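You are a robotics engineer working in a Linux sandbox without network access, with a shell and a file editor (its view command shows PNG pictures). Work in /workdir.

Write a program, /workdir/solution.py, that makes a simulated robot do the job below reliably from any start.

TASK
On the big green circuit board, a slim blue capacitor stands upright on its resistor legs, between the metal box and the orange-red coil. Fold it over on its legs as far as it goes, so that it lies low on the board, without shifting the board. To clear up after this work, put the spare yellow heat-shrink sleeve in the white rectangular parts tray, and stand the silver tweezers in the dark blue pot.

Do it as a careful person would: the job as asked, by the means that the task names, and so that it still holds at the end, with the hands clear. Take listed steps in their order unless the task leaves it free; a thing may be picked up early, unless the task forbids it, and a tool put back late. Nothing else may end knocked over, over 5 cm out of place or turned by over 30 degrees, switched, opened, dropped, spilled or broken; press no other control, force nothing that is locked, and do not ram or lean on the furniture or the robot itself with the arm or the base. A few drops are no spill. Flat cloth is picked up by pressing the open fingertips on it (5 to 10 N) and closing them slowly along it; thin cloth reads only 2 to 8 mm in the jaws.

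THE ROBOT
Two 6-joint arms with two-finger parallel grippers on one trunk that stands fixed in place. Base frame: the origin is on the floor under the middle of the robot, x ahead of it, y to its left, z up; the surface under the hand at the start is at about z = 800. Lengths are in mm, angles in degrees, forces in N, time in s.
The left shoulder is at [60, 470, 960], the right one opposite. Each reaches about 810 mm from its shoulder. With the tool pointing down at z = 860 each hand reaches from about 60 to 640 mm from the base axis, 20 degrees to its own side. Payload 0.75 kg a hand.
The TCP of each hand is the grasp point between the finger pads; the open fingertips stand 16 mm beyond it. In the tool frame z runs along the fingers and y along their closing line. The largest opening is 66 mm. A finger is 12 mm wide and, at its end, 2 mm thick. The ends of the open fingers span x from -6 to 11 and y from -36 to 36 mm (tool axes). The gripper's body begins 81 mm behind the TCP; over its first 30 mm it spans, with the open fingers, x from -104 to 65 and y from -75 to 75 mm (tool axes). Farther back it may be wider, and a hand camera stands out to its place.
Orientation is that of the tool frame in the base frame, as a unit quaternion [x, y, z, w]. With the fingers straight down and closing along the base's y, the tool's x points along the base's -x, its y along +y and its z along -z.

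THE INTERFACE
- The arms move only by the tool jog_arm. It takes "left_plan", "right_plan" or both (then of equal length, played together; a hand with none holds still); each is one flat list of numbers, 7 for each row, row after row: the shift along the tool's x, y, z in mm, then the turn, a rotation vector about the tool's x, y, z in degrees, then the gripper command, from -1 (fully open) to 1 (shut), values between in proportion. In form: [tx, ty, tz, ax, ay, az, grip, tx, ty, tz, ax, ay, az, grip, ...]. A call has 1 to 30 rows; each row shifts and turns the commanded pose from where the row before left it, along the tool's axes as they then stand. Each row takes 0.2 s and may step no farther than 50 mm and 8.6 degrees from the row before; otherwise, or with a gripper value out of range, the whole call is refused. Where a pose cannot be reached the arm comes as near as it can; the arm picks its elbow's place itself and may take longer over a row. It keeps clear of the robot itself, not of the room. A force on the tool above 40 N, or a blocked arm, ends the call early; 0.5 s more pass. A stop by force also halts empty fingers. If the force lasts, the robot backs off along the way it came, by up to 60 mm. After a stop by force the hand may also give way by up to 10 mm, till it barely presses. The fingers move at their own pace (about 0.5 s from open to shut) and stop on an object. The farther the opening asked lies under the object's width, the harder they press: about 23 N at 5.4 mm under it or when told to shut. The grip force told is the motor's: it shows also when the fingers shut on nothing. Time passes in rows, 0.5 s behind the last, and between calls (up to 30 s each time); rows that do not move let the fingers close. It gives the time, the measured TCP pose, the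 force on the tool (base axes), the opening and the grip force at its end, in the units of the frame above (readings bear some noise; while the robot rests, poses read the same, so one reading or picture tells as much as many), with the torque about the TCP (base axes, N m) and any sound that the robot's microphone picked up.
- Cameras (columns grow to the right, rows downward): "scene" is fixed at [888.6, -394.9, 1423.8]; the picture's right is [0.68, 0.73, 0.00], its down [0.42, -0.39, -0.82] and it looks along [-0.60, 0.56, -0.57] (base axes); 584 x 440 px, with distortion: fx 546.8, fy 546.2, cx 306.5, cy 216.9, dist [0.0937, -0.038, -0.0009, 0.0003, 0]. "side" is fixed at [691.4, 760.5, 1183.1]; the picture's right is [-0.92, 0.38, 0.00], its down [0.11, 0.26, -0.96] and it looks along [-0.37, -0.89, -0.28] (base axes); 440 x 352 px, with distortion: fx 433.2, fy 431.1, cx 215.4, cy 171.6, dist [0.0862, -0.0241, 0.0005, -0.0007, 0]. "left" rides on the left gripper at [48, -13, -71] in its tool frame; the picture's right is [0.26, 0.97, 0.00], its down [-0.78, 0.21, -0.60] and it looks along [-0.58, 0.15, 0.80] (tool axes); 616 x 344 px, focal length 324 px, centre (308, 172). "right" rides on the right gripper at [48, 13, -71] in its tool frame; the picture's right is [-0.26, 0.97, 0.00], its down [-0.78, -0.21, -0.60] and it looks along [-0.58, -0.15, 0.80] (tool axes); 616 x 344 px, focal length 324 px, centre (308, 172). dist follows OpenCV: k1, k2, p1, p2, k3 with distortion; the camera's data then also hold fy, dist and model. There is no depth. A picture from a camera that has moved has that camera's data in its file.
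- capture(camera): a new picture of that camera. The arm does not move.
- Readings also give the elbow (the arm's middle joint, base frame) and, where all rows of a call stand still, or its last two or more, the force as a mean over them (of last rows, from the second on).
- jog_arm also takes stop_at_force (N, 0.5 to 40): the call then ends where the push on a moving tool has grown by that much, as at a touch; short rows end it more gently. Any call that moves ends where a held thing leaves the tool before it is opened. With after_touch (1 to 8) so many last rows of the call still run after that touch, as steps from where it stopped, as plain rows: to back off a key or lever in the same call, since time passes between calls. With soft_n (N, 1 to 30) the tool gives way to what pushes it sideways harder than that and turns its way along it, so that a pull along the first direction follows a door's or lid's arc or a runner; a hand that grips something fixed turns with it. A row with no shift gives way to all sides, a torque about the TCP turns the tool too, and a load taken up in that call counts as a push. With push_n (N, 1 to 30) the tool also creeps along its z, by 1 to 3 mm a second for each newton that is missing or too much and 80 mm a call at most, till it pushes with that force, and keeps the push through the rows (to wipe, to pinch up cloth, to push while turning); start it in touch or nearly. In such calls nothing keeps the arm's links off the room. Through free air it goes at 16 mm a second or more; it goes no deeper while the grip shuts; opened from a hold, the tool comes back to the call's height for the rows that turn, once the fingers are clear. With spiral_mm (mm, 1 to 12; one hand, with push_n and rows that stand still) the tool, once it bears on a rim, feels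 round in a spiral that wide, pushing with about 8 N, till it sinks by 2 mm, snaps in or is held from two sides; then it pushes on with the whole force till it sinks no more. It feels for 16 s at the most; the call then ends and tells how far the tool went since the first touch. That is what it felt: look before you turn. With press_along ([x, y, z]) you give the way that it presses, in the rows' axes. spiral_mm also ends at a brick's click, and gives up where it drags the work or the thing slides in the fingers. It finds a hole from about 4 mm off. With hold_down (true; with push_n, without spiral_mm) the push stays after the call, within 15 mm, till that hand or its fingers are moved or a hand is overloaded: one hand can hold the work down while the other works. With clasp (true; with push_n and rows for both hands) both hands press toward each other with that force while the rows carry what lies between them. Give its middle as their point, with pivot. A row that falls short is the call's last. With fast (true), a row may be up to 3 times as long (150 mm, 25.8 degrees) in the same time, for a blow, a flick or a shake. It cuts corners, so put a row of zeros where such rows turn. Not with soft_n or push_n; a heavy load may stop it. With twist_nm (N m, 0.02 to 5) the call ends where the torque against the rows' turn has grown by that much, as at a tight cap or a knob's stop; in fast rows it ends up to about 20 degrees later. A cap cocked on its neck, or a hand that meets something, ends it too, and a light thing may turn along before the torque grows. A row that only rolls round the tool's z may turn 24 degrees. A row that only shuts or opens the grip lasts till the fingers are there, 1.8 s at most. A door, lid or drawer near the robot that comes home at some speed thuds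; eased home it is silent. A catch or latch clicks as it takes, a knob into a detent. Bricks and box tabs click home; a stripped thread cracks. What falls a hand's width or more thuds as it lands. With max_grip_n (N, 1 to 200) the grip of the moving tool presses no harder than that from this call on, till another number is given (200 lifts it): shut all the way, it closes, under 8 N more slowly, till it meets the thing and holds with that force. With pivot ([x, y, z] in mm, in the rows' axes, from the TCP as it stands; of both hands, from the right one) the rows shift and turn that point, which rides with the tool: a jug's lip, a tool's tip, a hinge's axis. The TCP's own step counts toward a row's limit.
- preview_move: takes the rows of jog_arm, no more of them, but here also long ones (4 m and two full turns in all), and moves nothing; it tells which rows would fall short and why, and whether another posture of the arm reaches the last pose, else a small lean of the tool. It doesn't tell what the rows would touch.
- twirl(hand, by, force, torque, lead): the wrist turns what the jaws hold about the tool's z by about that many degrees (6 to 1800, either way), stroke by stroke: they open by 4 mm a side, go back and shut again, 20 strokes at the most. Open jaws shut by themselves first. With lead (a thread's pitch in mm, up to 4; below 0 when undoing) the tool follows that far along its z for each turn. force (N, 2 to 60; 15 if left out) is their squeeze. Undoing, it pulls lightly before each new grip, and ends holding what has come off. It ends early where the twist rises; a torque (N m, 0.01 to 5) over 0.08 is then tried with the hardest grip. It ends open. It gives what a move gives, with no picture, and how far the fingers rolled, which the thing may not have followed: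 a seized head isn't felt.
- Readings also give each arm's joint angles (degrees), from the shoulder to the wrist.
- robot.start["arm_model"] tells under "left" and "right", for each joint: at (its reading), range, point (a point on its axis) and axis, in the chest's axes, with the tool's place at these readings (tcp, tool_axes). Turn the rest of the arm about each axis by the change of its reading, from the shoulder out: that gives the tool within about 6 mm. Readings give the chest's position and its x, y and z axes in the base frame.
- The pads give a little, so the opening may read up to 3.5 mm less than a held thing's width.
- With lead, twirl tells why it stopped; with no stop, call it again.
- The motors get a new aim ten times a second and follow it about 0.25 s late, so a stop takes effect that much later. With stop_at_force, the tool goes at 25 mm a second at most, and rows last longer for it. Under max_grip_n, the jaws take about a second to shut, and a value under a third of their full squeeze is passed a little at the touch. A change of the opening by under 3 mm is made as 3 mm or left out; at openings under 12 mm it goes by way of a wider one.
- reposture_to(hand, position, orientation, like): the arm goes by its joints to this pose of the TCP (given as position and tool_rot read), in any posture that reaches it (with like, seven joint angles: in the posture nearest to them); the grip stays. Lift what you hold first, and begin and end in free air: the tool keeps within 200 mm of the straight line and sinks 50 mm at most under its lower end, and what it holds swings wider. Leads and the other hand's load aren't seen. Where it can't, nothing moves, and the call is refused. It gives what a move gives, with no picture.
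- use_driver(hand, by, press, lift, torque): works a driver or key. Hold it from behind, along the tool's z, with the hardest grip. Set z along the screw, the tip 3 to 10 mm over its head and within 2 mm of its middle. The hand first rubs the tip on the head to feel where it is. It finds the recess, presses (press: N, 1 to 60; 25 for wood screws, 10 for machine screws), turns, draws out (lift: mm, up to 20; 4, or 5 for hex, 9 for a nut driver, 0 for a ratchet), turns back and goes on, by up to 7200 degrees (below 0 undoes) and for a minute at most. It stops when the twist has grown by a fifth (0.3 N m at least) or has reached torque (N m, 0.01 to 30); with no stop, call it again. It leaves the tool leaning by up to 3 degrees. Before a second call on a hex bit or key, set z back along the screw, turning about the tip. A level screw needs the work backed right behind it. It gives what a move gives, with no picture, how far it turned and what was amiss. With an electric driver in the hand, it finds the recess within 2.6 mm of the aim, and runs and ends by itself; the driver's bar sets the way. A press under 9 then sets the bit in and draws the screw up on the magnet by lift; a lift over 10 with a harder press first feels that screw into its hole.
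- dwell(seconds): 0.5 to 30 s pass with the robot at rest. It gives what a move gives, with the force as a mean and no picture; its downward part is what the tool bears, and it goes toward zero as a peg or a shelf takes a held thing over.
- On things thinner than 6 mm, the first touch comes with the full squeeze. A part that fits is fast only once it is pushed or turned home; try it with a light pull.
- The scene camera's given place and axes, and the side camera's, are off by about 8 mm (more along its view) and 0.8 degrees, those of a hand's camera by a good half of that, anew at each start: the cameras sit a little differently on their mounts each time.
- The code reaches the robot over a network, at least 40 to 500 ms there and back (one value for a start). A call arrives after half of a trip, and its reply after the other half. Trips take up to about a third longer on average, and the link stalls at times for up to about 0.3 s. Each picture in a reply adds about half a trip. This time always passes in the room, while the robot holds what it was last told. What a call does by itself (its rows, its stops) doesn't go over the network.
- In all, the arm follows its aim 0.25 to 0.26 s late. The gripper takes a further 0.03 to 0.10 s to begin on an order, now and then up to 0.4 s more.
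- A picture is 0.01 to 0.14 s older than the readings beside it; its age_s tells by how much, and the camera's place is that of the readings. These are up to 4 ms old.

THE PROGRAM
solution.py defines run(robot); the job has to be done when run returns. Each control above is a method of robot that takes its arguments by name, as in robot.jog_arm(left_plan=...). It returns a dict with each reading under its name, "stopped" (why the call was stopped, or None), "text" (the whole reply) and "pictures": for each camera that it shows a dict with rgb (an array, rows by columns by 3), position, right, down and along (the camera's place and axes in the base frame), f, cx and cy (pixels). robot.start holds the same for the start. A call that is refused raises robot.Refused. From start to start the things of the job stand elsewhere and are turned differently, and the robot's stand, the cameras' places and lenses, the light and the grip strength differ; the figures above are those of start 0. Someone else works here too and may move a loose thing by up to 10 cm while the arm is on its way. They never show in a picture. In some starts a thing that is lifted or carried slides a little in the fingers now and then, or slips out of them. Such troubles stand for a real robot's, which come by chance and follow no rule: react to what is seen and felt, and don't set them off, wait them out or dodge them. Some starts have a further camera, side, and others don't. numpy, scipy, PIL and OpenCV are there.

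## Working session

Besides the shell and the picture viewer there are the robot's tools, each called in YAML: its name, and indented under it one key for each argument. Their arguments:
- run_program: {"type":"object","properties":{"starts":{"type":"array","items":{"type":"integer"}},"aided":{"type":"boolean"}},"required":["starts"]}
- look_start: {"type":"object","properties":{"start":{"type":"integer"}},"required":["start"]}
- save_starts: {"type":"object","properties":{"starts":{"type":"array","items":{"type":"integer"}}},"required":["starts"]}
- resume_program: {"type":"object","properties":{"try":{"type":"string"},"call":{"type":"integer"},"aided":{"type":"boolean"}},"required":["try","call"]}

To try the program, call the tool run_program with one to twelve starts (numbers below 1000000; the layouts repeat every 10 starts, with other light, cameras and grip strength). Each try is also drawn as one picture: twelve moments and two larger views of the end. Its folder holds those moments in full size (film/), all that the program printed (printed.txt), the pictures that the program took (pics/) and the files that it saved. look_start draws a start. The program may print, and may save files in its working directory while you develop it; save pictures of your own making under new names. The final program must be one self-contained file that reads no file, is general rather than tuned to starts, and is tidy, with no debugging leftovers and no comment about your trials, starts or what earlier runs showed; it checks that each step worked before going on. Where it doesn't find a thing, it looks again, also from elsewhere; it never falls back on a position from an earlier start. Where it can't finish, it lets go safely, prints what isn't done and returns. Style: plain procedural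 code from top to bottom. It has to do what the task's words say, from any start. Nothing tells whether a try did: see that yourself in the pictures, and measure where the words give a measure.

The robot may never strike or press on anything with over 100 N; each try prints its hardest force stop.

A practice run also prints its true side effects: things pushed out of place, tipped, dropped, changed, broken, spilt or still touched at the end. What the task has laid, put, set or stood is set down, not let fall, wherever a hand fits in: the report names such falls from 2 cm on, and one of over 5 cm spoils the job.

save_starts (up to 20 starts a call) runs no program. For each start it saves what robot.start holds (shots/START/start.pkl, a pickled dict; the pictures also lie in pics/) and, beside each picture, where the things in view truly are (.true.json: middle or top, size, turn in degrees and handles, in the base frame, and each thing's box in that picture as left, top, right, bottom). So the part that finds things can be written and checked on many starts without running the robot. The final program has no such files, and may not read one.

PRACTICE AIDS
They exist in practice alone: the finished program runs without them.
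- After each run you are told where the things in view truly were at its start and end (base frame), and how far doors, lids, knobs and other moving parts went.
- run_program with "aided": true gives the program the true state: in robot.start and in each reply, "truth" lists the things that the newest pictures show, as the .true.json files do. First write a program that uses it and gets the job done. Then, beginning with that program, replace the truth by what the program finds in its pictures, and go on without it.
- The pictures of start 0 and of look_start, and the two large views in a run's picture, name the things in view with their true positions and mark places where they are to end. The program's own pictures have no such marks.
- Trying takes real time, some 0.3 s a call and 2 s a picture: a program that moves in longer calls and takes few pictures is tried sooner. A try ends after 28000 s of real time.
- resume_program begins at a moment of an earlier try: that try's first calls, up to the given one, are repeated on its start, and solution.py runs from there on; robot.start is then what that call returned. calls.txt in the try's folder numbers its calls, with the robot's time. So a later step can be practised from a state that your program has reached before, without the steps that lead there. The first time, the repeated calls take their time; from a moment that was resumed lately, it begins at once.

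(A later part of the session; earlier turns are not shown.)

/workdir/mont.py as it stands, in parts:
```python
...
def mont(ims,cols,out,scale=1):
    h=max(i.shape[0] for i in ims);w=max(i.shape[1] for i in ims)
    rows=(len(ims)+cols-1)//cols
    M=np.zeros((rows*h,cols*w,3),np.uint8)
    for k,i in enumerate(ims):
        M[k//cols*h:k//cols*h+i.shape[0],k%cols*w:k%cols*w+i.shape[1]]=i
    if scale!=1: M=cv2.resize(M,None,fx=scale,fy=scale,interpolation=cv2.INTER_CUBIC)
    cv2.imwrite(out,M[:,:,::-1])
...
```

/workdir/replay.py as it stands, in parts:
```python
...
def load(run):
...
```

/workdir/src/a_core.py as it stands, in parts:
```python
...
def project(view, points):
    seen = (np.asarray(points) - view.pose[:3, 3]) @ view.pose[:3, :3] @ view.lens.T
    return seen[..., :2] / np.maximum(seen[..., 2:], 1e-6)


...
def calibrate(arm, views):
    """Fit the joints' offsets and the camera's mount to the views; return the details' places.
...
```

View /workdir/v/a.png

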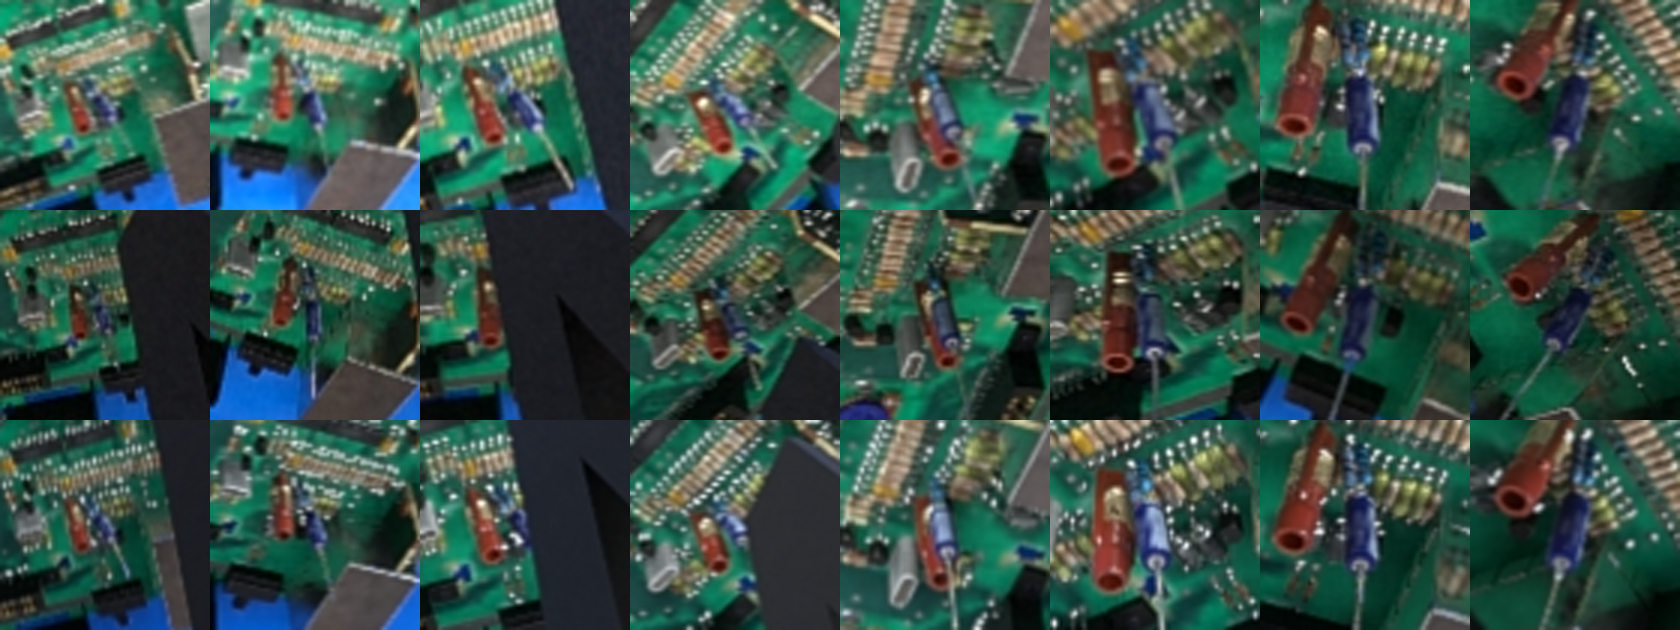

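```bash
cd /workdir && ls && cat src/a_core.py
```

```text
align.py
an2.py
an3.py
an4.py
an5.py
an6.py
calls.py
e1.py
e2.py
e3.py
e4.py
ev_cal.py
fake.py
geo.py
kin.py
lib0.py
map.pkl
map0.pkl
mont.py
pics
replay.py
runs
sfm.py
shots
solution.py
src
start0
summ.py
t1.py
v
"""Fold the capacitor over, put the sleeve in the tray and stand the tweezers in the pot.

Lengths are in mm and angles in degrees. A pose is a 4 x 4 matrix in the base frame;
the pose of a hand is that of the middle of its fingertips, with the tool's axes.
"""
from itertools import combinations, product
from types import SimpleNamespace

import cv2
import numpy as np
from scipy import ndimage
from scipy.optimize import least_squares
from scipy.spatial.transform import Rotation

UP = np.array([0.0, 0.0, 1.0])
BENCH_Z = 800.0
JOINTS = [0, 1, 3, 4, 5, 6]             # the readings hold a third joint that never moves
TIP = np.array([2.5, 0.0, 16.5])        # middle of the fingertips, seen from the TCP
TIP_HALF_WIDTH = 5.0
FULL_OPENING = 66.0


class Unfinished(Exception):
    """A step cannot be completed."""


# ---------------------------------------------------------------- geometry

def unit(vector):
    return vector / np.linalg.norm(vector, axis=-1, keepdims=True)


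def level(vector):
    return np.asarray(vector, float) * [1.0, 1.0, 0.0]


def turn(rotation_vector):
    return cv2.Rodrigues(np.radians(np.asarray(rotation_vector, float)))[0]


def turn_of(matrix):
    return Rotation.from_matrix(matrix).as_rotvec(degrees=True)


def make_pose(place, axes=np.eye(3)):
    pose = np.eye(4)
    pose[:3, :3], pose[:3, 3] = axes, place
    return pose


def shifted(pose, shift):
    return make_pose(pose[:3, 3] + shift, pose[:3, :3])


def hand_axes(ahead, lean_to=UP, lean=0.0):
    """Fingers down and the camera looking `ahead`, then the fingertips swung toward `lean_to`."""
    ahead = unit(level(ahead))
    upright = np.column_stack([-ahead, np.cross(UP, ahead), -UP])
    if lean == 0:
        return upright
    return turn(lean * np.cross(unit(level(lean_to)), UP)) @ upright


# ---------------------------------------------------------------- the arms

def make_arm(robot, side):
    start = robot.start
    model = start["arm_model"][side]
    chest = make_pose(start["chest position"], np.array(start["chest axes"]).T)
    tool = Rotation.from_matrix(np.array(model["tool_axes"]).T).as_matrix()
    arm = SimpleNamespace(
        robot=robot, side=side, chest=chest,
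        axes=unit(np.array(model["axis"])[JOINTS]), points=np.array(model["point"])[JOINTS],
        home=np.array(model["at"])[JOINTS], limits=np.array(model["range"])[JOINTS],
        home_pose=make_pose(model["tcp"], tool) @ make_pose(TIP),
        offsets=np.zeros(6), way=np.zeros(6), lag=np.zeros(6), grip=-1.0, bench=BENCH_Z, fingers=None)
    arm.shoulder = (chest @ np.append(arm.points[1], 1.0))[:3]
    take_readings(arm, start)
    arm.command = read_pose(arm, start)
    arm.given_mount = np.linalg.inv(forward(arm, arm.home)[0]) @ given_camera_pose(start["pictures"][side])
    arm.mount = arm.given_mount
    return arm


def forward(arm, joints):
    """The hand's pose at these joint angles, and its Jacobian (per degree)."""
    pose, axes, points = arm.chest, [], []
    for axis, point, angle in zip(arm.axes, arm.points, joints - arm.home):
        axes.append(pose[:3, :3] @ axis)
        points.append(pose[:3, :3] @ point + pose[:3, 3])
        swing = turn(axis * angle)
        pose = pose @ make_pose(point - swing @ point, swing)
    pose = pose @ arm.home_pose
    speeds = np.radians(np.cross(axes, pose[:3, 3] - np.array(points)))
    return pose, np.hstack([speeds, axes]).T


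def inverse(arm, pose, joints, damping=1e-3):
    """The joint angles for a pose, near the given ones, and by how much they miss it."""
    joints = np.array(joints, float)
    for _ in range(40):
        reached, jacobian = forward(arm, joints)
        miss = np.append(pose[:3, 3] - reached[:3, 3], turn_of(pose[:3, :3] @ reached[:3, :3].T))
        step = np.linalg.solve(jacobian.T @ jacobian + damping * np.eye(6), jacobian.T @ miss)
        joints += step / max(1.0, np.abs(step).max() / 20)
        if np.abs(step).max() < 1e-3:
            break
    return joints, np.linalg.norm(miss)


def joints_for(arm, pose, near=None):
    """Joint readings that truly bring the hand to the pose with room to spare, or None."""
    if near is None:
        out = unit(level(pose[:3, 3] - arm.shoulder))
        over = make_pose(arm.shoulder + 400 * out, hand_axes(out))
        near = inverse(arm, over, arm.home)[0] - arm.offsets
    joints, miss = inverse(arm, pose, near + arm.offsets)
    joints = (joints - arm.offsets + 180) % 360 - 180
    inside = np.all((joints > arm.limits[:, 0] + 4) & (joints < arm.limits[:, 1] - 4))
    return joints if miss < 0.3 and inside and 22 < joints[2] < 150 else None


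def read_pose(arm, reply):
    axes = Rotation.from_quat(reply[arm.side + "_tool_rot"]).as_matrix()
    return make_pose(reply[arm.side + "_position"], axes) @ make_pose(TIP)


def take_readings(arm, reply):
    coarse = np.array(reply[arm.side + "_joint angles"])[JOINTS]
    arm.joints = inverse(arm, read_pose(arm, reply), coarse, damping=0.3)[0]
    arm.opening = reply[arm.side + "_opening"]


def hand_pose(arm):
    return forward(arm, arm.joints + arm.offsets)[0]


def play(arm, poses, rests=0, **options):
    """Send the commanded pose through these poses, one a row. False if the arm was stopped."""
    rows = []
    for pose in poses:
        step = make_pose(TIP) @ np.linalg.inv(arm.command) @ pose @ make_pose(-TIP)
        rows.append([*step[:3, 3], *turn_of(step[:3, :3]), arm.grip])
        arm.command = pose
    rows += [[0.0] * 6 + [arm.grip]] * rests
    for first in range(0, len(rows), 30):
        plan = [float(number) for row in rows[first:first + 30] for number in row]
        reply = arm.robot.jog_arm(**{arm.side + "_plan": plan}, **options)
        take_readings(arm, reply)
        arm.reply = reply
        if reply["stopped"] or "out of reach" in reply["text"]:
            arm.command, arm.way, arm.lag = read_pose(arm, reply), np.zeros(6), np.zeros(6)
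            return False
    return True


def usual_lag(arm, joints, way):
    """How far a command has to lead each joint for it to move that way against its friction."""
    reach = np.linalg.norm(level(forward(arm, joints)[0][:3, 3] - arm.shoulder))
    lag = way * [0.15, 0.4, 0.5, 0.2, 0.25, 0.3]
    if way[1] < 0:
        lag[1] = -np.interp(reach, [200, 460, 640], [0.7, 1.5, 2.4])
    return lag


def move_joints(arm, waypoints, pace=25.0, rests=1, free=True):
    """Go through joint waypoints at `pace` mm a row, with the command leading by each joint's lag.

    After a free move the lag that remains is measured; in touch with something it is kept.
    """
    poses, joints = [], arm.joints
    for goal in waypoints:
        way = np.where(np.abs(goal - joints) > 0.06, np.sign(goal - joints), arm.way)
        if np.any(way != arm.way):
            arm.lag = np.where(way == arm.way, arm.lag, usual_lag(arm, goal, way))
            arm.way = way
            poses.append(forward(arm, joints + arm.lag)[0])
        jacobians = [forward(arm, at)[1] for at in np.linspace(joints, goal, 3)]
        travel = max(np.linalg.norm(jacobian[:3] @ (goal - joints)) for jacobian in jacobians)
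        swing = max(np.linalg.norm(jacobian[3:] @ (goal - joints)) for jacobian in jacobians)
        count = int(max(travel / pace, swing / 7, np.abs(goal - joints).max() / 9)) + 1
        poses += [forward(arm, at + arm.lag)[0] for at in np.linspace(joints, goal, count + 1)[1:]]
        joints = goal
    if not play(arm, poses, rests):
        return False
    if free:
        usual = usual_lag(arm, joints, arm.way)
        arm.lag = np.clip(arm.lag + joints - arm.joints, usual - 1.0, usual + 1.0)
    return True


def move(arm, poses, **options):
    """Move the hand through true poses. False if it was stopped on the way."""
    waypoints, near = [], arm.joints
    for pose in poses:
        near = joints_for(arm, pose, near)
        if near is None:
            near = joints_for(arm, pose)
        if near is None:
            raise Unfinished("the %s hand cannot reach %s" % (arm.side, np.round(pose[:3, 3])))
        waypoints.append(near)
    return move_joints(arm, waypoints, **options)


def set_opening(arm, opening, force=200):
    arm.grip = 1.0 - 2.0 * opening / FULL_OPENING
    play(arm, [], rests=3, max_grip_n=force)


def park(arm):
    """Take the hand up and to its own side, out of the other arm's way."""
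    ahead = np.array([1.0, 0.0, 0.0])
    move(arm, [make_pose(arm.shoulder + 260 * ahead + 80 * UP, hand_axes(ahead))], pace=35, rests=0)


# ---------------------------------------------------------------- pictures

def given_camera_pose(picture):
    axes = np.column_stack([picture["right"], picture["down"], picture["along"]])
    return make_pose(picture["position"], Rotation.from_matrix(axes).as_matrix())


def make_view(picture, arm=None):
    """A picture with its lens and pose; that of a hand's camera also holds the arm's joints."""
    lens = np.array([[picture["f"], 0, picture["cx"] - 0.5],
                     [0, picture.get("fy", picture["f"]), picture["cy"] - 0.5], [0, 0, 1]])
    rgb = np.ascontiguousarray(picture["rgb"], np.uint8)
    if "dist" in picture:
        rgb = cv2.undistort(rgb, lens, np.array(picture["dist"], float))
    view = SimpleNamespace(rgb=rgb, lens=lens, pose=given_camera_pose(picture), arm=arm)
    if arm:
        view.joints = inverse(arm, view.pose @ np.linalg.inv(arm.given_mount), arm.joints)[0]
        view.pose = forward(arm, view.joints + arm.offsets)[0] @ arm.mount
    return view


def look(arm):
    return make_view(arm.robot.capture(camera=arm.side)["pictures"][arm.side], arm)


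def project(view, points):
    seen = (np.asarray(points) - view.pose[:3, 3]) @ view.pose[:3, :3] @ view.lens.T
    return seen[..., :2] / np.maximum(seen[..., 2:], 1e-6)


def camera_rays(view, pixels):
    pixels = np.asarray(pixels, float)
    return unit(np.concatenate([pixels, np.ones_like(pixels[..., :1])], -1) @ np.linalg.inv(view.lens).T)


def on_plane(view, pixels, z):
    rays = camera_rays(view, pixels) @ view.pose[:3, :3].T
    return view.pose[:3, 3] + rays * (z - view.pose[2, 3]) / np.minimum(rays[..., 2:], -1e-3)


def viewpoint(arm, target, distance, bearing=0.0):
    """The most upright hand pose from which the camera looks at the target."""
    out = level(target - arm.shoulder)
    for lean in range(0, 55, 5):
        axes = hand_axes(turn(bearing * UP) @ out, out, lean)
        pose = make_pose(target - axes @ (arm.mount[:3, 3] + distance * arm.mount[:3, 2]), axes)
        if joints_for(arm, pose) is not None:
            return pose
    return None


def look_around(arm, target, stations):
    """Views of the target from those of the (distance, bearing) stations that can be reached."""
    views = []
    for distance, bearing in stations:
        pose = viewpoint(arm, target, distance, bearing)
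        if pose is not None and move(arm, [pose], pace=30, rests=4):
            views.append(look(arm))
    return views


# ---------------------------------------------------------------- calibration

def find_fingers(views):
    """Masks of the two open fingers: what stays dark while the hand moves."""
    brightest = np.max([view.rgb.max(axis=2) for view in views], axis=0)
    dark = ndimage.binary_opening(brightest < 0.55 * np.percentile(brightest, 75), iterations=1)
    labels, count = ndimage.label(dark)
    largest = 1 + np.argsort(np.bincount(labels.ravel())[1:])[-2:]
    if count < 2:
        raise Unfinished("the fingers do not show in the hand's pictures")
    return sorted((labels == label for label in largest), key=lambda mask: np.nonzero(mask)[1].mean())


def fingertip_misses(view, mount, outlines):
    """How far each finger's outline reaches past its projected tip, in a fan of directions (px)."""
    camera = SimpleNamespace(pose=mount, lens=view.lens)
    misses = []
    for y, outline in zip((-FULL_OPENING / 2, FULL_OPENING / 2), outlines):
        corners = project(camera, [[TIP_HALF_WIDTH, y, 0], [-TIP_HALF_WIDTH, y, 0]])
        pointing = corners.mean(axis=0) - project(camera, [0, 1.2 * y, -30])
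        angles = np.arctan2(pointing[1], pointing[0]) + np.radians(np.linspace(-45, 45, 7))
        fan = np.array([np.cos(angles), np.sin(angles)])
        misses.append((outline @ fan).max(axis=0) + 0.5 - (corners @ fan).max(axis=0))
    return np.concatenate(misses)


def match_features(views, hidden):
    """For each pair of views, the camera rays to the details that both show."""
    sift = cv2.SIFT_create(1500, contrastThreshold=0.02)
    mask = cv2.resize(np.uint8(~hidden), None, fx=2, fy=2, interpolation=cv2.INTER_NEAREST)
    for view in views:
        if not hasattr(view, "details"):
            grey = cv2.cvtColor(view.rgb, cv2.COLOR_RGB2GRAY)
            keys, looks = sift.detectAndCompute(cv2.resize(grey, None, fx=2, fy=2, interpolation=cv2.INTER_CUBIC), mask)
            pixels = np.array([key.pt for key in keys]).reshape(-1, 2) / 2 - 0.375
            view.details = camera_rays(view, pixels), looks
    pairs = []
    for (i, a), (j, b) in combinations(enumerate(views), 2):
        if min(len(a.details[0]), len(b.details[0])) < 20:
            continue
        found = cv2.BFMatcher().knnMatch(a.details[1], b.details[1], k=2)
        found = [best for best, second in found if best.distance < 0.78 * second.distance]
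        if len(found) < 20:
            continue
        rays_a = a.details[0][[match.queryIdx for match in found]]
        rays_b = b.details[0][[match.trainIdx for match in found]]
        agree = cv2.findEssentialMat(rays_a[:, :2] / rays_a[:, 2:], rays_b[:, :2] / rays_b[:, 2:], np.eye(3),
                                     cv2.RANSAC, 0.999, 1.0 / a.lens[0, 0])[1]
        if agree is not None and np.count_nonzero(agree) >= 15:
            pairs.append((i, j, rays_a[agree.ravel() > 0], rays_b[agree.ravel() > 0]))
    return pairs


def calibrate(arm, views):
    """Fit the joints' offsets and the camera's mount to the views; return the details' places.

    Rays to the same detail have to meet, and the fingertips have to show where they are.
    """
    fingers = find_fingers(views)
    arm.fingers = ndimage.binary_dilation(ndimage.binary_fill_holes(fingers[0] | fingers[1]), iterations=4)
    outlines = [np.argwhere(mask & ~ndimage.binary_erosion(mask))[:, ::-1] for mask in fingers]
    pairs = match_features(views, arm.fingers)
    if len(pairs) < 4:
        raise Unfinished("too few details to calibrate the %s arm on" % arm.side)
    spread = np.array([1, 1, 1.5, 3, 3, 3, 5, 5, 5, 0.5, 0.5, 0.5])

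    def apply(values):
        arm.offsets = values[:6]
        arm.mount = make_pose(arm.given_mount[:3, 3] + values[6:9], turn(values[9:]) @ arm.given_mount[:3, :3])
        for view in views:
            view.pose = forward(arm, view.joints + arm.offsets)[0] @ arm.mount
        for i, j, rays_a, rays_b in pairs:
            a, b = views[i].pose, views[j].pose
            yield a[:3, 3], b[:3, 3] - a[:3, 3], rays_a @ a[:3, :3].T, rays_b @ b[:3, :3].T

    def misses(values, blur):
        parts = [values / spread]
        for _, base, a, b in apply(values):
            slope = np.hypot(np.linalg.norm(np.cross(base, a), axis=1), np.linalg.norm(np.cross(base, b), axis=1))
            pixels = views[0].lens[0, 0] * (np.cross(a, b) @ base) / slope
            parts.append(np.tanh(pixels / blur) * blur * 10 / np.sqrt(len(a) + 30))
        return np.concatenate(parts + [fingertip_misses(views[0], arm.mount, outlines)])

    values = np.zeros(12)
    for blur in (30, 5, 1):
        values = least_squares(misses, values, args=(blur,), x_scale=spread, diff_step=None, max_nfev=20).x
    places = []
    for origin, base, a, b in apply(values):
        normal = np.cross(a, b)
        sine = np.linalg.norm(normal, axis=1)
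        depth = np.sum(np.cross(base, b) * normal, axis=1) / sine ** 2
        places.append((origin + depth[:, None] * a)[(sine > 0.2) & (np.abs(normal @ base) < 0.004 * depth * sine)])
    return np.vstack(places)
```

```bash
cd /workdir && cat src/dev.py e4.py replay.py mont.py calls.py ev_cal.py; ls runs v | head -150
```

```text
# ---- development helpers
import pickle, time
np.set_printoptions(precision=1,suppress=True,linewidth=200)
LOG=[]
def wrap(robot):
    for name in ('jog_arm','capture'):
        def mk(name,f):
            def g(**kw):
                r=f(**kw); LOG.append((name,kw,r)); return r
            return g
        setattr(robot,name,mk(name,getattr(robot,name)))
    LOG.append(('start',{},robot.start))
def save(extra=None):
    pickle.dump((LOG,extra),open('log.pkl','wb'))
def truth(r,name):
    return [t for t in r['truth'] if name in t['name']]
def run(robot):
    wrap(robot)
    left,right=make_arm(robot,'left'),make_arm(robot,'right')
    cap=np.array(truth(robot.start,'capac')[0]['centre'])
    board=cap+[-20,-82,-18]
    park(right)
    V=[make_view(robot.start['pictures']['left'],left)]
    V+=look_around(left,board,[(400,0),(330,35),(300,0),(330,-35)])
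    V+=look_around(left,cap,[(220,-60),(175,-20),(170,30),(180,70),(200,110)])
    V+=look_around(left,cap+[-250,100,-24],[(250,0),(150,20)])
    V+=look_around(left,cap+[-283,-10,-24],[(250,0)])
    V+=look_around(left,cap+[-300,-140,-24],[(300,0)])
    park(left)
    W=look_around(right,board,[(480,0),(400,-30),(350,0),(400,35)])
    W+=look_around(right,cap+[-300,-140,-24],[(350,0),(250,-50)])
    W+=look_around(right,cap+[-270,-300,-24],[(350,0)])
    print(len(V),len(W))
    save()
import pickle,time,sys
exec(open('/workdir/src/a_core.py').read())
import sfm
np.set_printoptions(precision=1,suppress=True,linewidth=200)
def load(run):
    L,extra=pickle.load(open(run+'/log.pkl','rb'))
    rb=SimpleNamespace(start=L[0][2]);A={h:make_arm(rb,h) for h in('left','right')}
    V={h:[make_view(rb.start['pictures'][h],A[h])] for h in A}
    for i,(n,kw,r) in enumerate(L[1:]):
        if n=='jog_arm':
            for h in A: take_readings(A[h],r)
        elif kw['camera'] in A:
            v=make_view(r['pictures'][kw['camera']],A[kw['camera']]);v.truth=r.get('truth');v.call=i+1;V[kw['camera']].append(v)
    return rb,A,V
import pickle,sys,cv2,numpy as np
def mont(ims,cols,out,scale=1):
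    h=max(i.shape[0] for i in ims);w=max(i.shape[1] for i in ims)
    rows=(len(ims)+cols-1)//cols
    M=np.zeros((rows*h,cols*w,3),np.uint8)
    for k,i in enumerate(ims):
        M[k//cols*h:k//cols*h+i.shape[0],k%cols*w:k%cols*w+i.shape[1]]=i
    if scale!=1: M=cv2.resize(M,None,fx=scale,fy=scale,interpolation=cv2.INTER_CUBIC)
    cv2.imwrite(out,M[:,:,::-1])
if __name__=='__main__':
    D=[pickle.load(open(f'shots/{s}/start.pkl','rb')) for s in range(20)]
    for c in ['scene','left','right']:
        mont([d['pictures'][c]['rgb'] for d in D[:10]],3,f'v/{c}.png')
import pickle,sys,numpy as np
np.set_printoptions(precision=1,suppress=True,linewidth=200)
L,extra=pickle.load(open(sys.argv[1]+'/log.pkl','rb'))
a=int(sys.argv[2]) if len(sys.argv)>2 else 0; b=int(sys.argv[3]) if len(sys.argv)>3 else 999
for i,(n,kw,r) in enumerate(L):
    if n!='jog_arm' or not a<=i<=b: continue
    h='left' if 'left_plan' in kw else 'right'
    print(i,f"{r['time']:.1f}",h[0],len(kw[h+'_plan'])//7,r[h+'_position'],np.array(r[h+'_joint angles'])[[0,1,3,4,5,6]],'F',r[h+'_contact_force'],'op',r[h+'_opening'],r[h+'_grasp_force'],r['stopped'] or '',[l for l in r['text'].split('\n')[1:] if not l.startswith(('right_','left_','chest','left joints','right joints','stopped'))] or '')
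exec(open('replay.py').read())
M=pickle.load(open('map.pkl','rb'))
for s in (0,7,4):
    rb,A,V=load(f'runs/006_start{s}');dy={2:-50,7:-50,4:50}.get(s%10,0)
    for h,n in (('left',5),('left',9),('right',5)):
        for v in V[h]:
            if not hasattr(v,'gt'):
                g=sfm.locate(M,v.rgb,h);v.gt=None if g is None or g[2]<30 else make_pose(g[0]+[0,dy,0],g[1])
        t=time.time();P=calibrate(A[h],V[h][:n]);a=A[h]
        print(s,h,n,f'{time.time()-t:.1f}s',a.offsets,a.mount[:3,3]-a.given_mount[:3,3],len(P),'z',np.percentile(P[:,2],[10,25,50,75]))
        out=[]
        for v in V[h]:
            if v.gt is None: continue
            p=forward(a,v.joints+a.offsets)[0]@a.mount
            out.append(np.r_[p[:3,3]-v.gt[:3,3],turn_of(p[:3,:3]@v.gt[:3,:3].T)])
        out=np.array(out);print('    mean',out.mean(0),'sd',out.std(0),'max',np.abs(out-out.mean(0)).max(0),len(out))
runs:
002_start0
003_start0
004_start0
005_start0
005_start1
005_start5
005_start6
006_start0
006_start4
006_start7

v:
a.png
b.png
left.png
right.png
scene.png
```

View /workdir/start0/pics/000_scene.png

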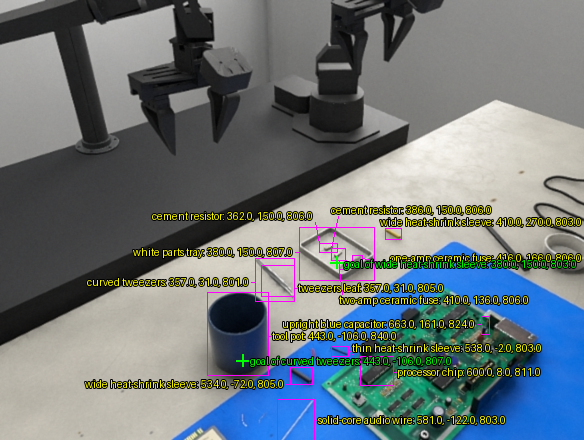

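```bash
cd /workdir && cat > t2.py <<'E'
exec(open('replay.py').read())
from mont import mont
for s in (0,7,4):
    rb,A,V=load(f'runs/006_start{s}')
    mont([v.rgb for v in V['left']],3,f'v/l{s}.png')
    mont([v.rgb for v in V['right']],3,f'v/r{s}.png')
E
python3 t2.py; cat shots/0/pics/*scene.true.json 2>/dev/null | head -c 5000; ls shots/0 shots/0/pics
```

```text
{"time_s": 0.0, "things": [{"name": "upright blue capacitor", "centre": [663.0, 161.0, 824.0], "handles": [[663.0, 162.0, 828.0]], "moves": "turns", "axis": [0.0, 1.0, 0.0], "pivot": [663.0, 157.0, 806.0], "now": -0.0, "shut_open": [0.0, 68.0], "box": [481, 316, 489, 334]}, {"name": "wide heat-shrink sleeve", "centre": [410.0, 270.0, 803.0], "size": [7.0, 7.0, 32.0], "yaw": -90.0, "tilt": 90, "foot_top_z": [800.0, 807.0], "box": [385, 228, 401, 239]}, {"name": "white parts tray", "top": [380.0, 150.0, 803.0], "size": [76.0, 102.0], "yaw": -90.0}, {"name": "curved tweezers", "centre": [357.0, 31.0, 801.0], "size": [121.0, 10.0, 2.0], "yaw": 173.0, "tilt": 0, "foot_top_z": [800.0, 802.0], "box": [255, 258, 294, 301]}, {"name": "tool pot", "centre": [443.0, -106.0, 840.0], "size": [80.0, 80.0, 80.0], "yaw": 17.0, "tilt": 0, "foot_top_z": [800.0, 880.0], "box": [207, 292, 268, 375]}, {"name": "tweezers leaf", "centre": [357.0, 31.0, 805.0], "moves": "turns", "axis": [-0.11, -0.99, 0.0], "pivot": [318.0, 36.0, 802.0], "now": 5.0, "shut_open": [5.0, 0.0], "box": [261, 265, 294, 296]}, {"name": "cement resistor", "centre": [362.0, 150.0, 806.0], "size": [45.0, 6.0, 6.0], "yaw": -96.0, "tilt": 0, "foot_top_z": [803.0, 809.0], "box": [319, 243, 337, 252]}, {"name": "cement resistor", "centre": [386.0, 150.0, 806.0], "size": [45.0, 6.0, 6.0], "yaw": -82.0, "tilt": 0, "foot_top_z": [803.0, 809.0], "box": [331, 248,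 345, 260]}, {"name": "one-amp ceramic fuse", "centre": [416.0, 166.0, 806.0], "size": [20.0, 5.0, 5.0], "yaw": -90.0, "tilt": 0, "foot_top_z": [803.0, 808.0], "box": [352, 255, 362, 262]}, {"name": "white parts tray", "centre": [380.0, 150.0, 807.0], "size": [84.0, 110.0, 14.0], "yaw": -90.0, "tilt": 0, "foot_top_z": [800.0, 814.0], "box": [299, 227, 374, 280]}, {"name": "two-amp ceramic fuse", "centre": [410.0, 136.0, 806.0], "size": [20.0, 5.0, 5.0], "yaw": -70.0, "tilt": 0, "foot_top_z": [803.0, 808.0], "box": [339, 260, 346, 269]}, {"name": "fine heat-shrink sleeve", "centre": [510.0, -2.0, 803.0], "size": [2.0, 2.0, 22.0], "yaw": -15.0, "tilt": 90, "foot_top_z": [802.0, 804.0]}, {"name": "wide heat-shrink sleeve", "centre": [534.0, -72.0, 805.0], "size": [7.0, 7.0, 32.0], "yaw": -80.0, "tilt": 90, "foot_top_z": [802.0, 809.0], "box": [290, 367, 312, 384]}, {"name": "thin heat-shrink sleeve", "centre": [538.0, -2.0, 803.0], "size": [3.0, 3.0, 26.0], "yaw": -70.0, "tilt": 90, "foot_top_z": [802.0, 805.0], "box": [331, 346, 348, 356]}, {"name": "solid-core audio wire", "centre": [581.0, -122.0, 803.0], "size": [79.0, 20.0, 2.0], "yaw": -90.0, "tilt": 0, "foot_top_z": [802.0, 803.0], "box": [277, 399, 314, 447]}, {"name": "processor chip", "centre": [600.0, 8.0, 811.0], "size": [52.0, 15.0, 3.0], "yaw": -90.0, "tilt": 0, "foot_top_z": [810.0, 813.0], "box": [360, 356, 393, 385]}]}shots/0:
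pics
start.pkl

shots/0/pics:
000_left.json
000_left.png
000_left.true.json
000_right.json
000_right.png
000_right.true.json
000_scene.json
000_scene.png
000_scene.true.json
000_side.json
000_side.png
000_side.true.json
```

View /workdir/v/l0.png

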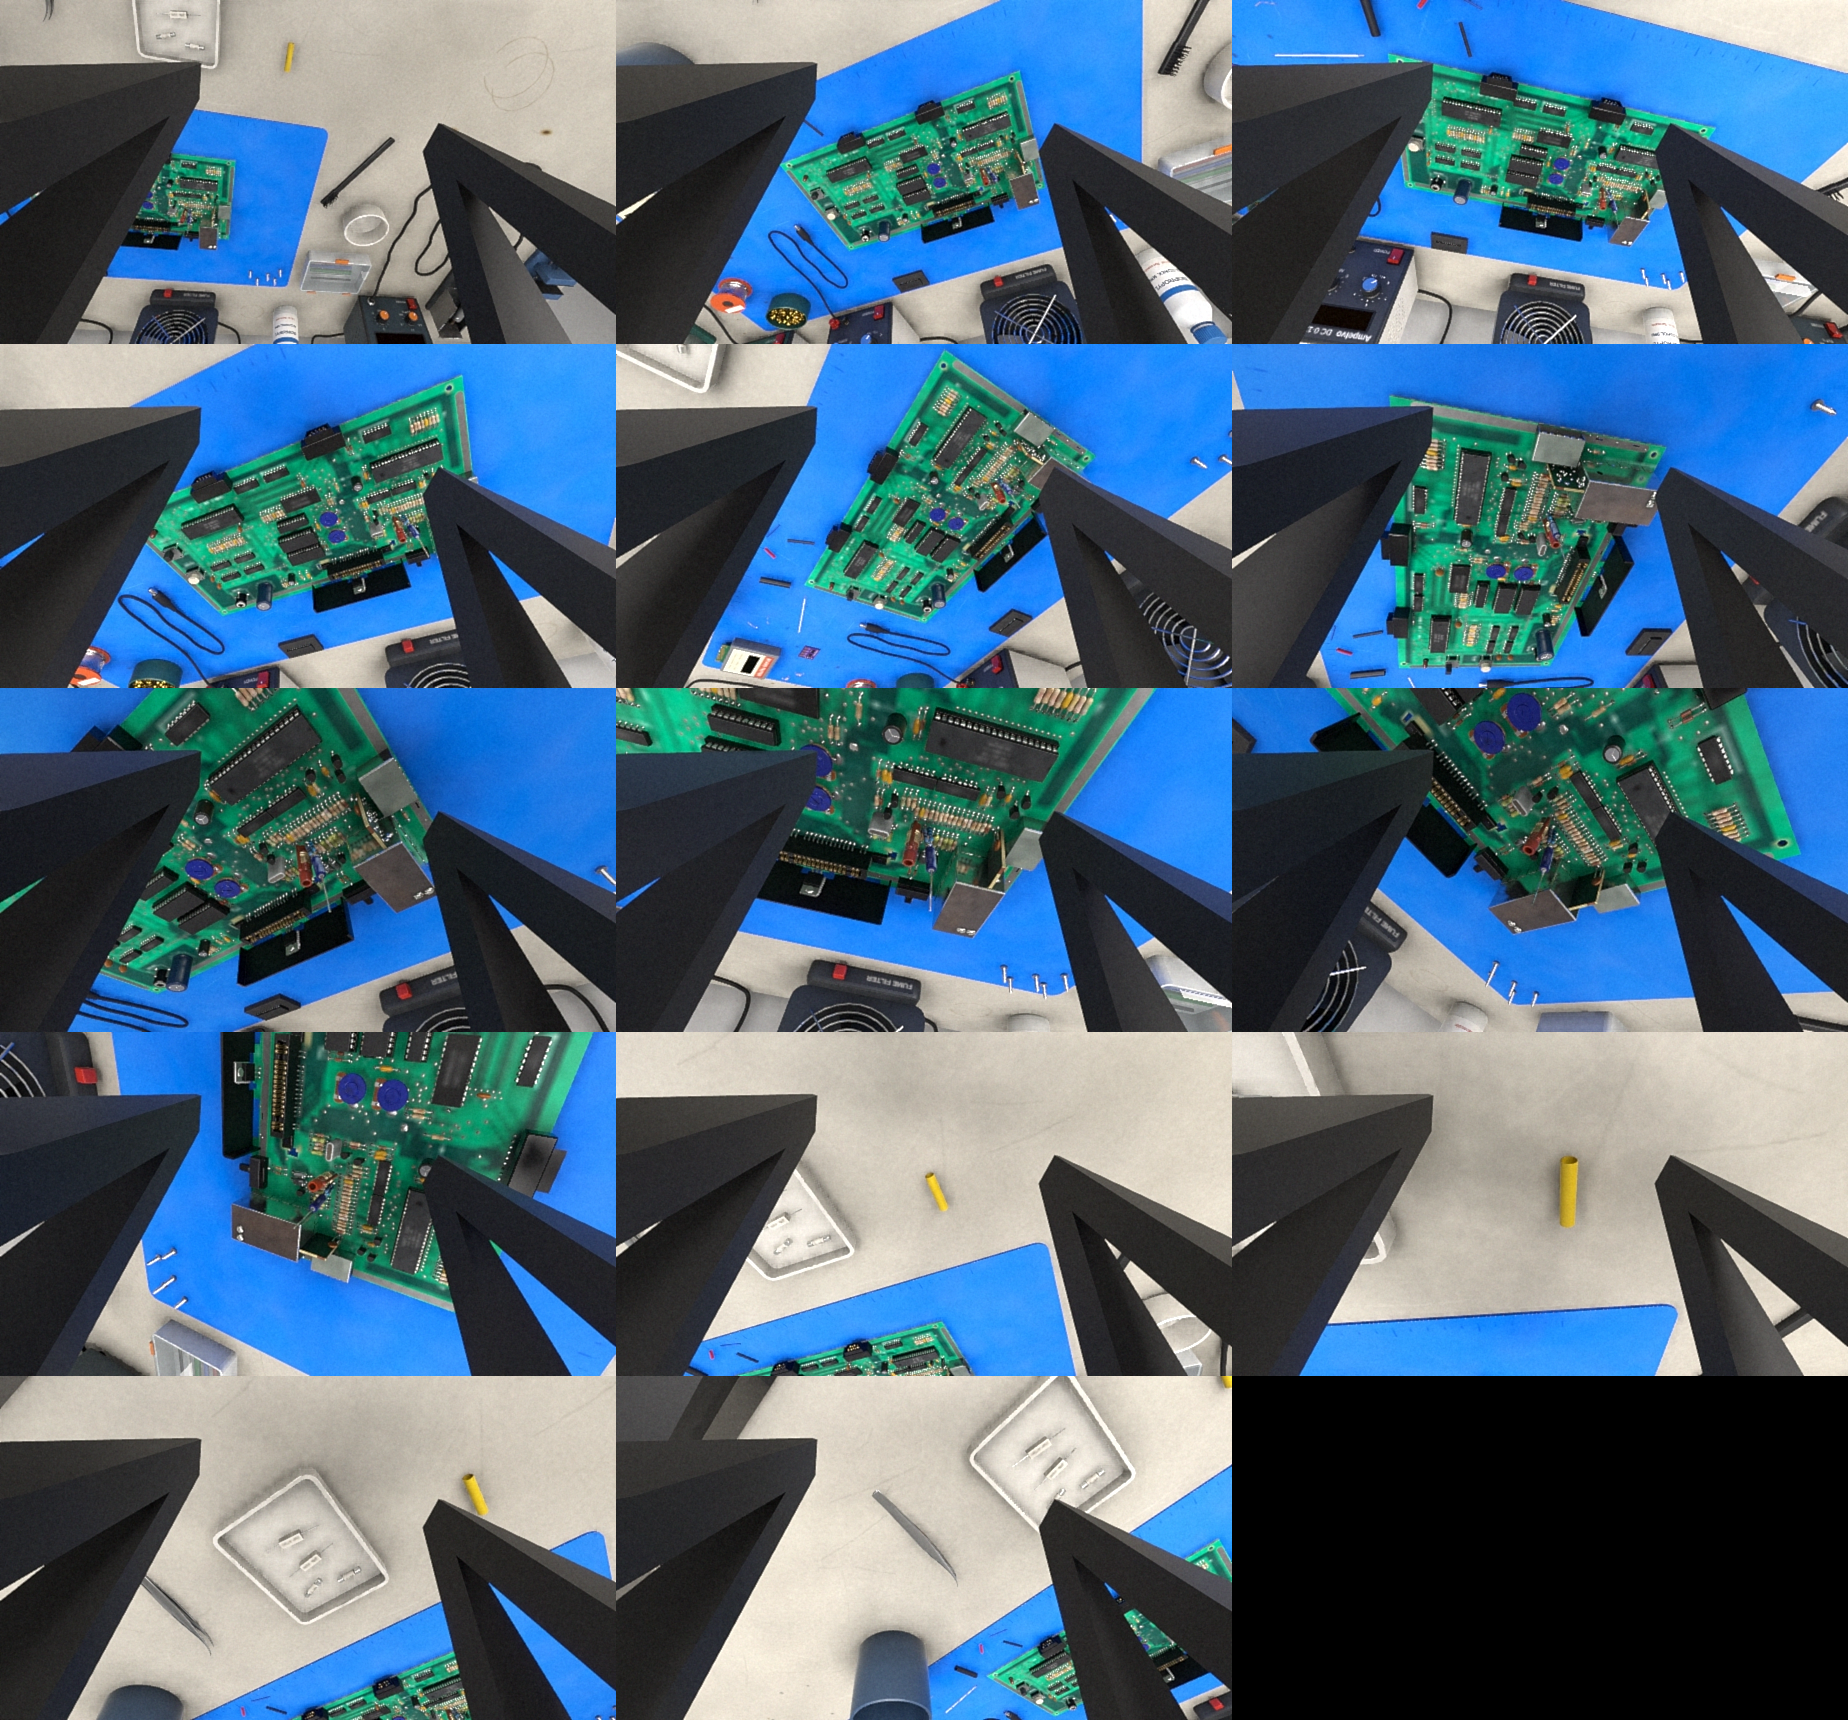

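```bash
cd /workdir && cat > t3.py <<'E'
exec(open('replay.py').read())
from mont import mont
import os
D={}
ims=[]
for s in (0,7,4):
    rb,A,V=load(f'runs/006_start{s}');dy={2:-50,7:-50,4:50}.get(s%10,0)
    n=10 if s!=7 else 9
    P=calibrate(A['left'],V['left'][:n])
    for v in V['left'][1:10]:
        p=project(v,[663,161+dy,826]);x,y=np.round(p).astype(int)
        im=np.pad(v.rgb,((60,60),(60,60),(0,0)))[y+15:y+105,x+15:x+105]
        if im.shape[:2]!=(90,90): im=np.zeros((90,90,3),np.uint8)
        ims.append(im)
mont(ims,9,'v/a.png',2.4)
E
python3 t3.py
```

```text
(no output)
```

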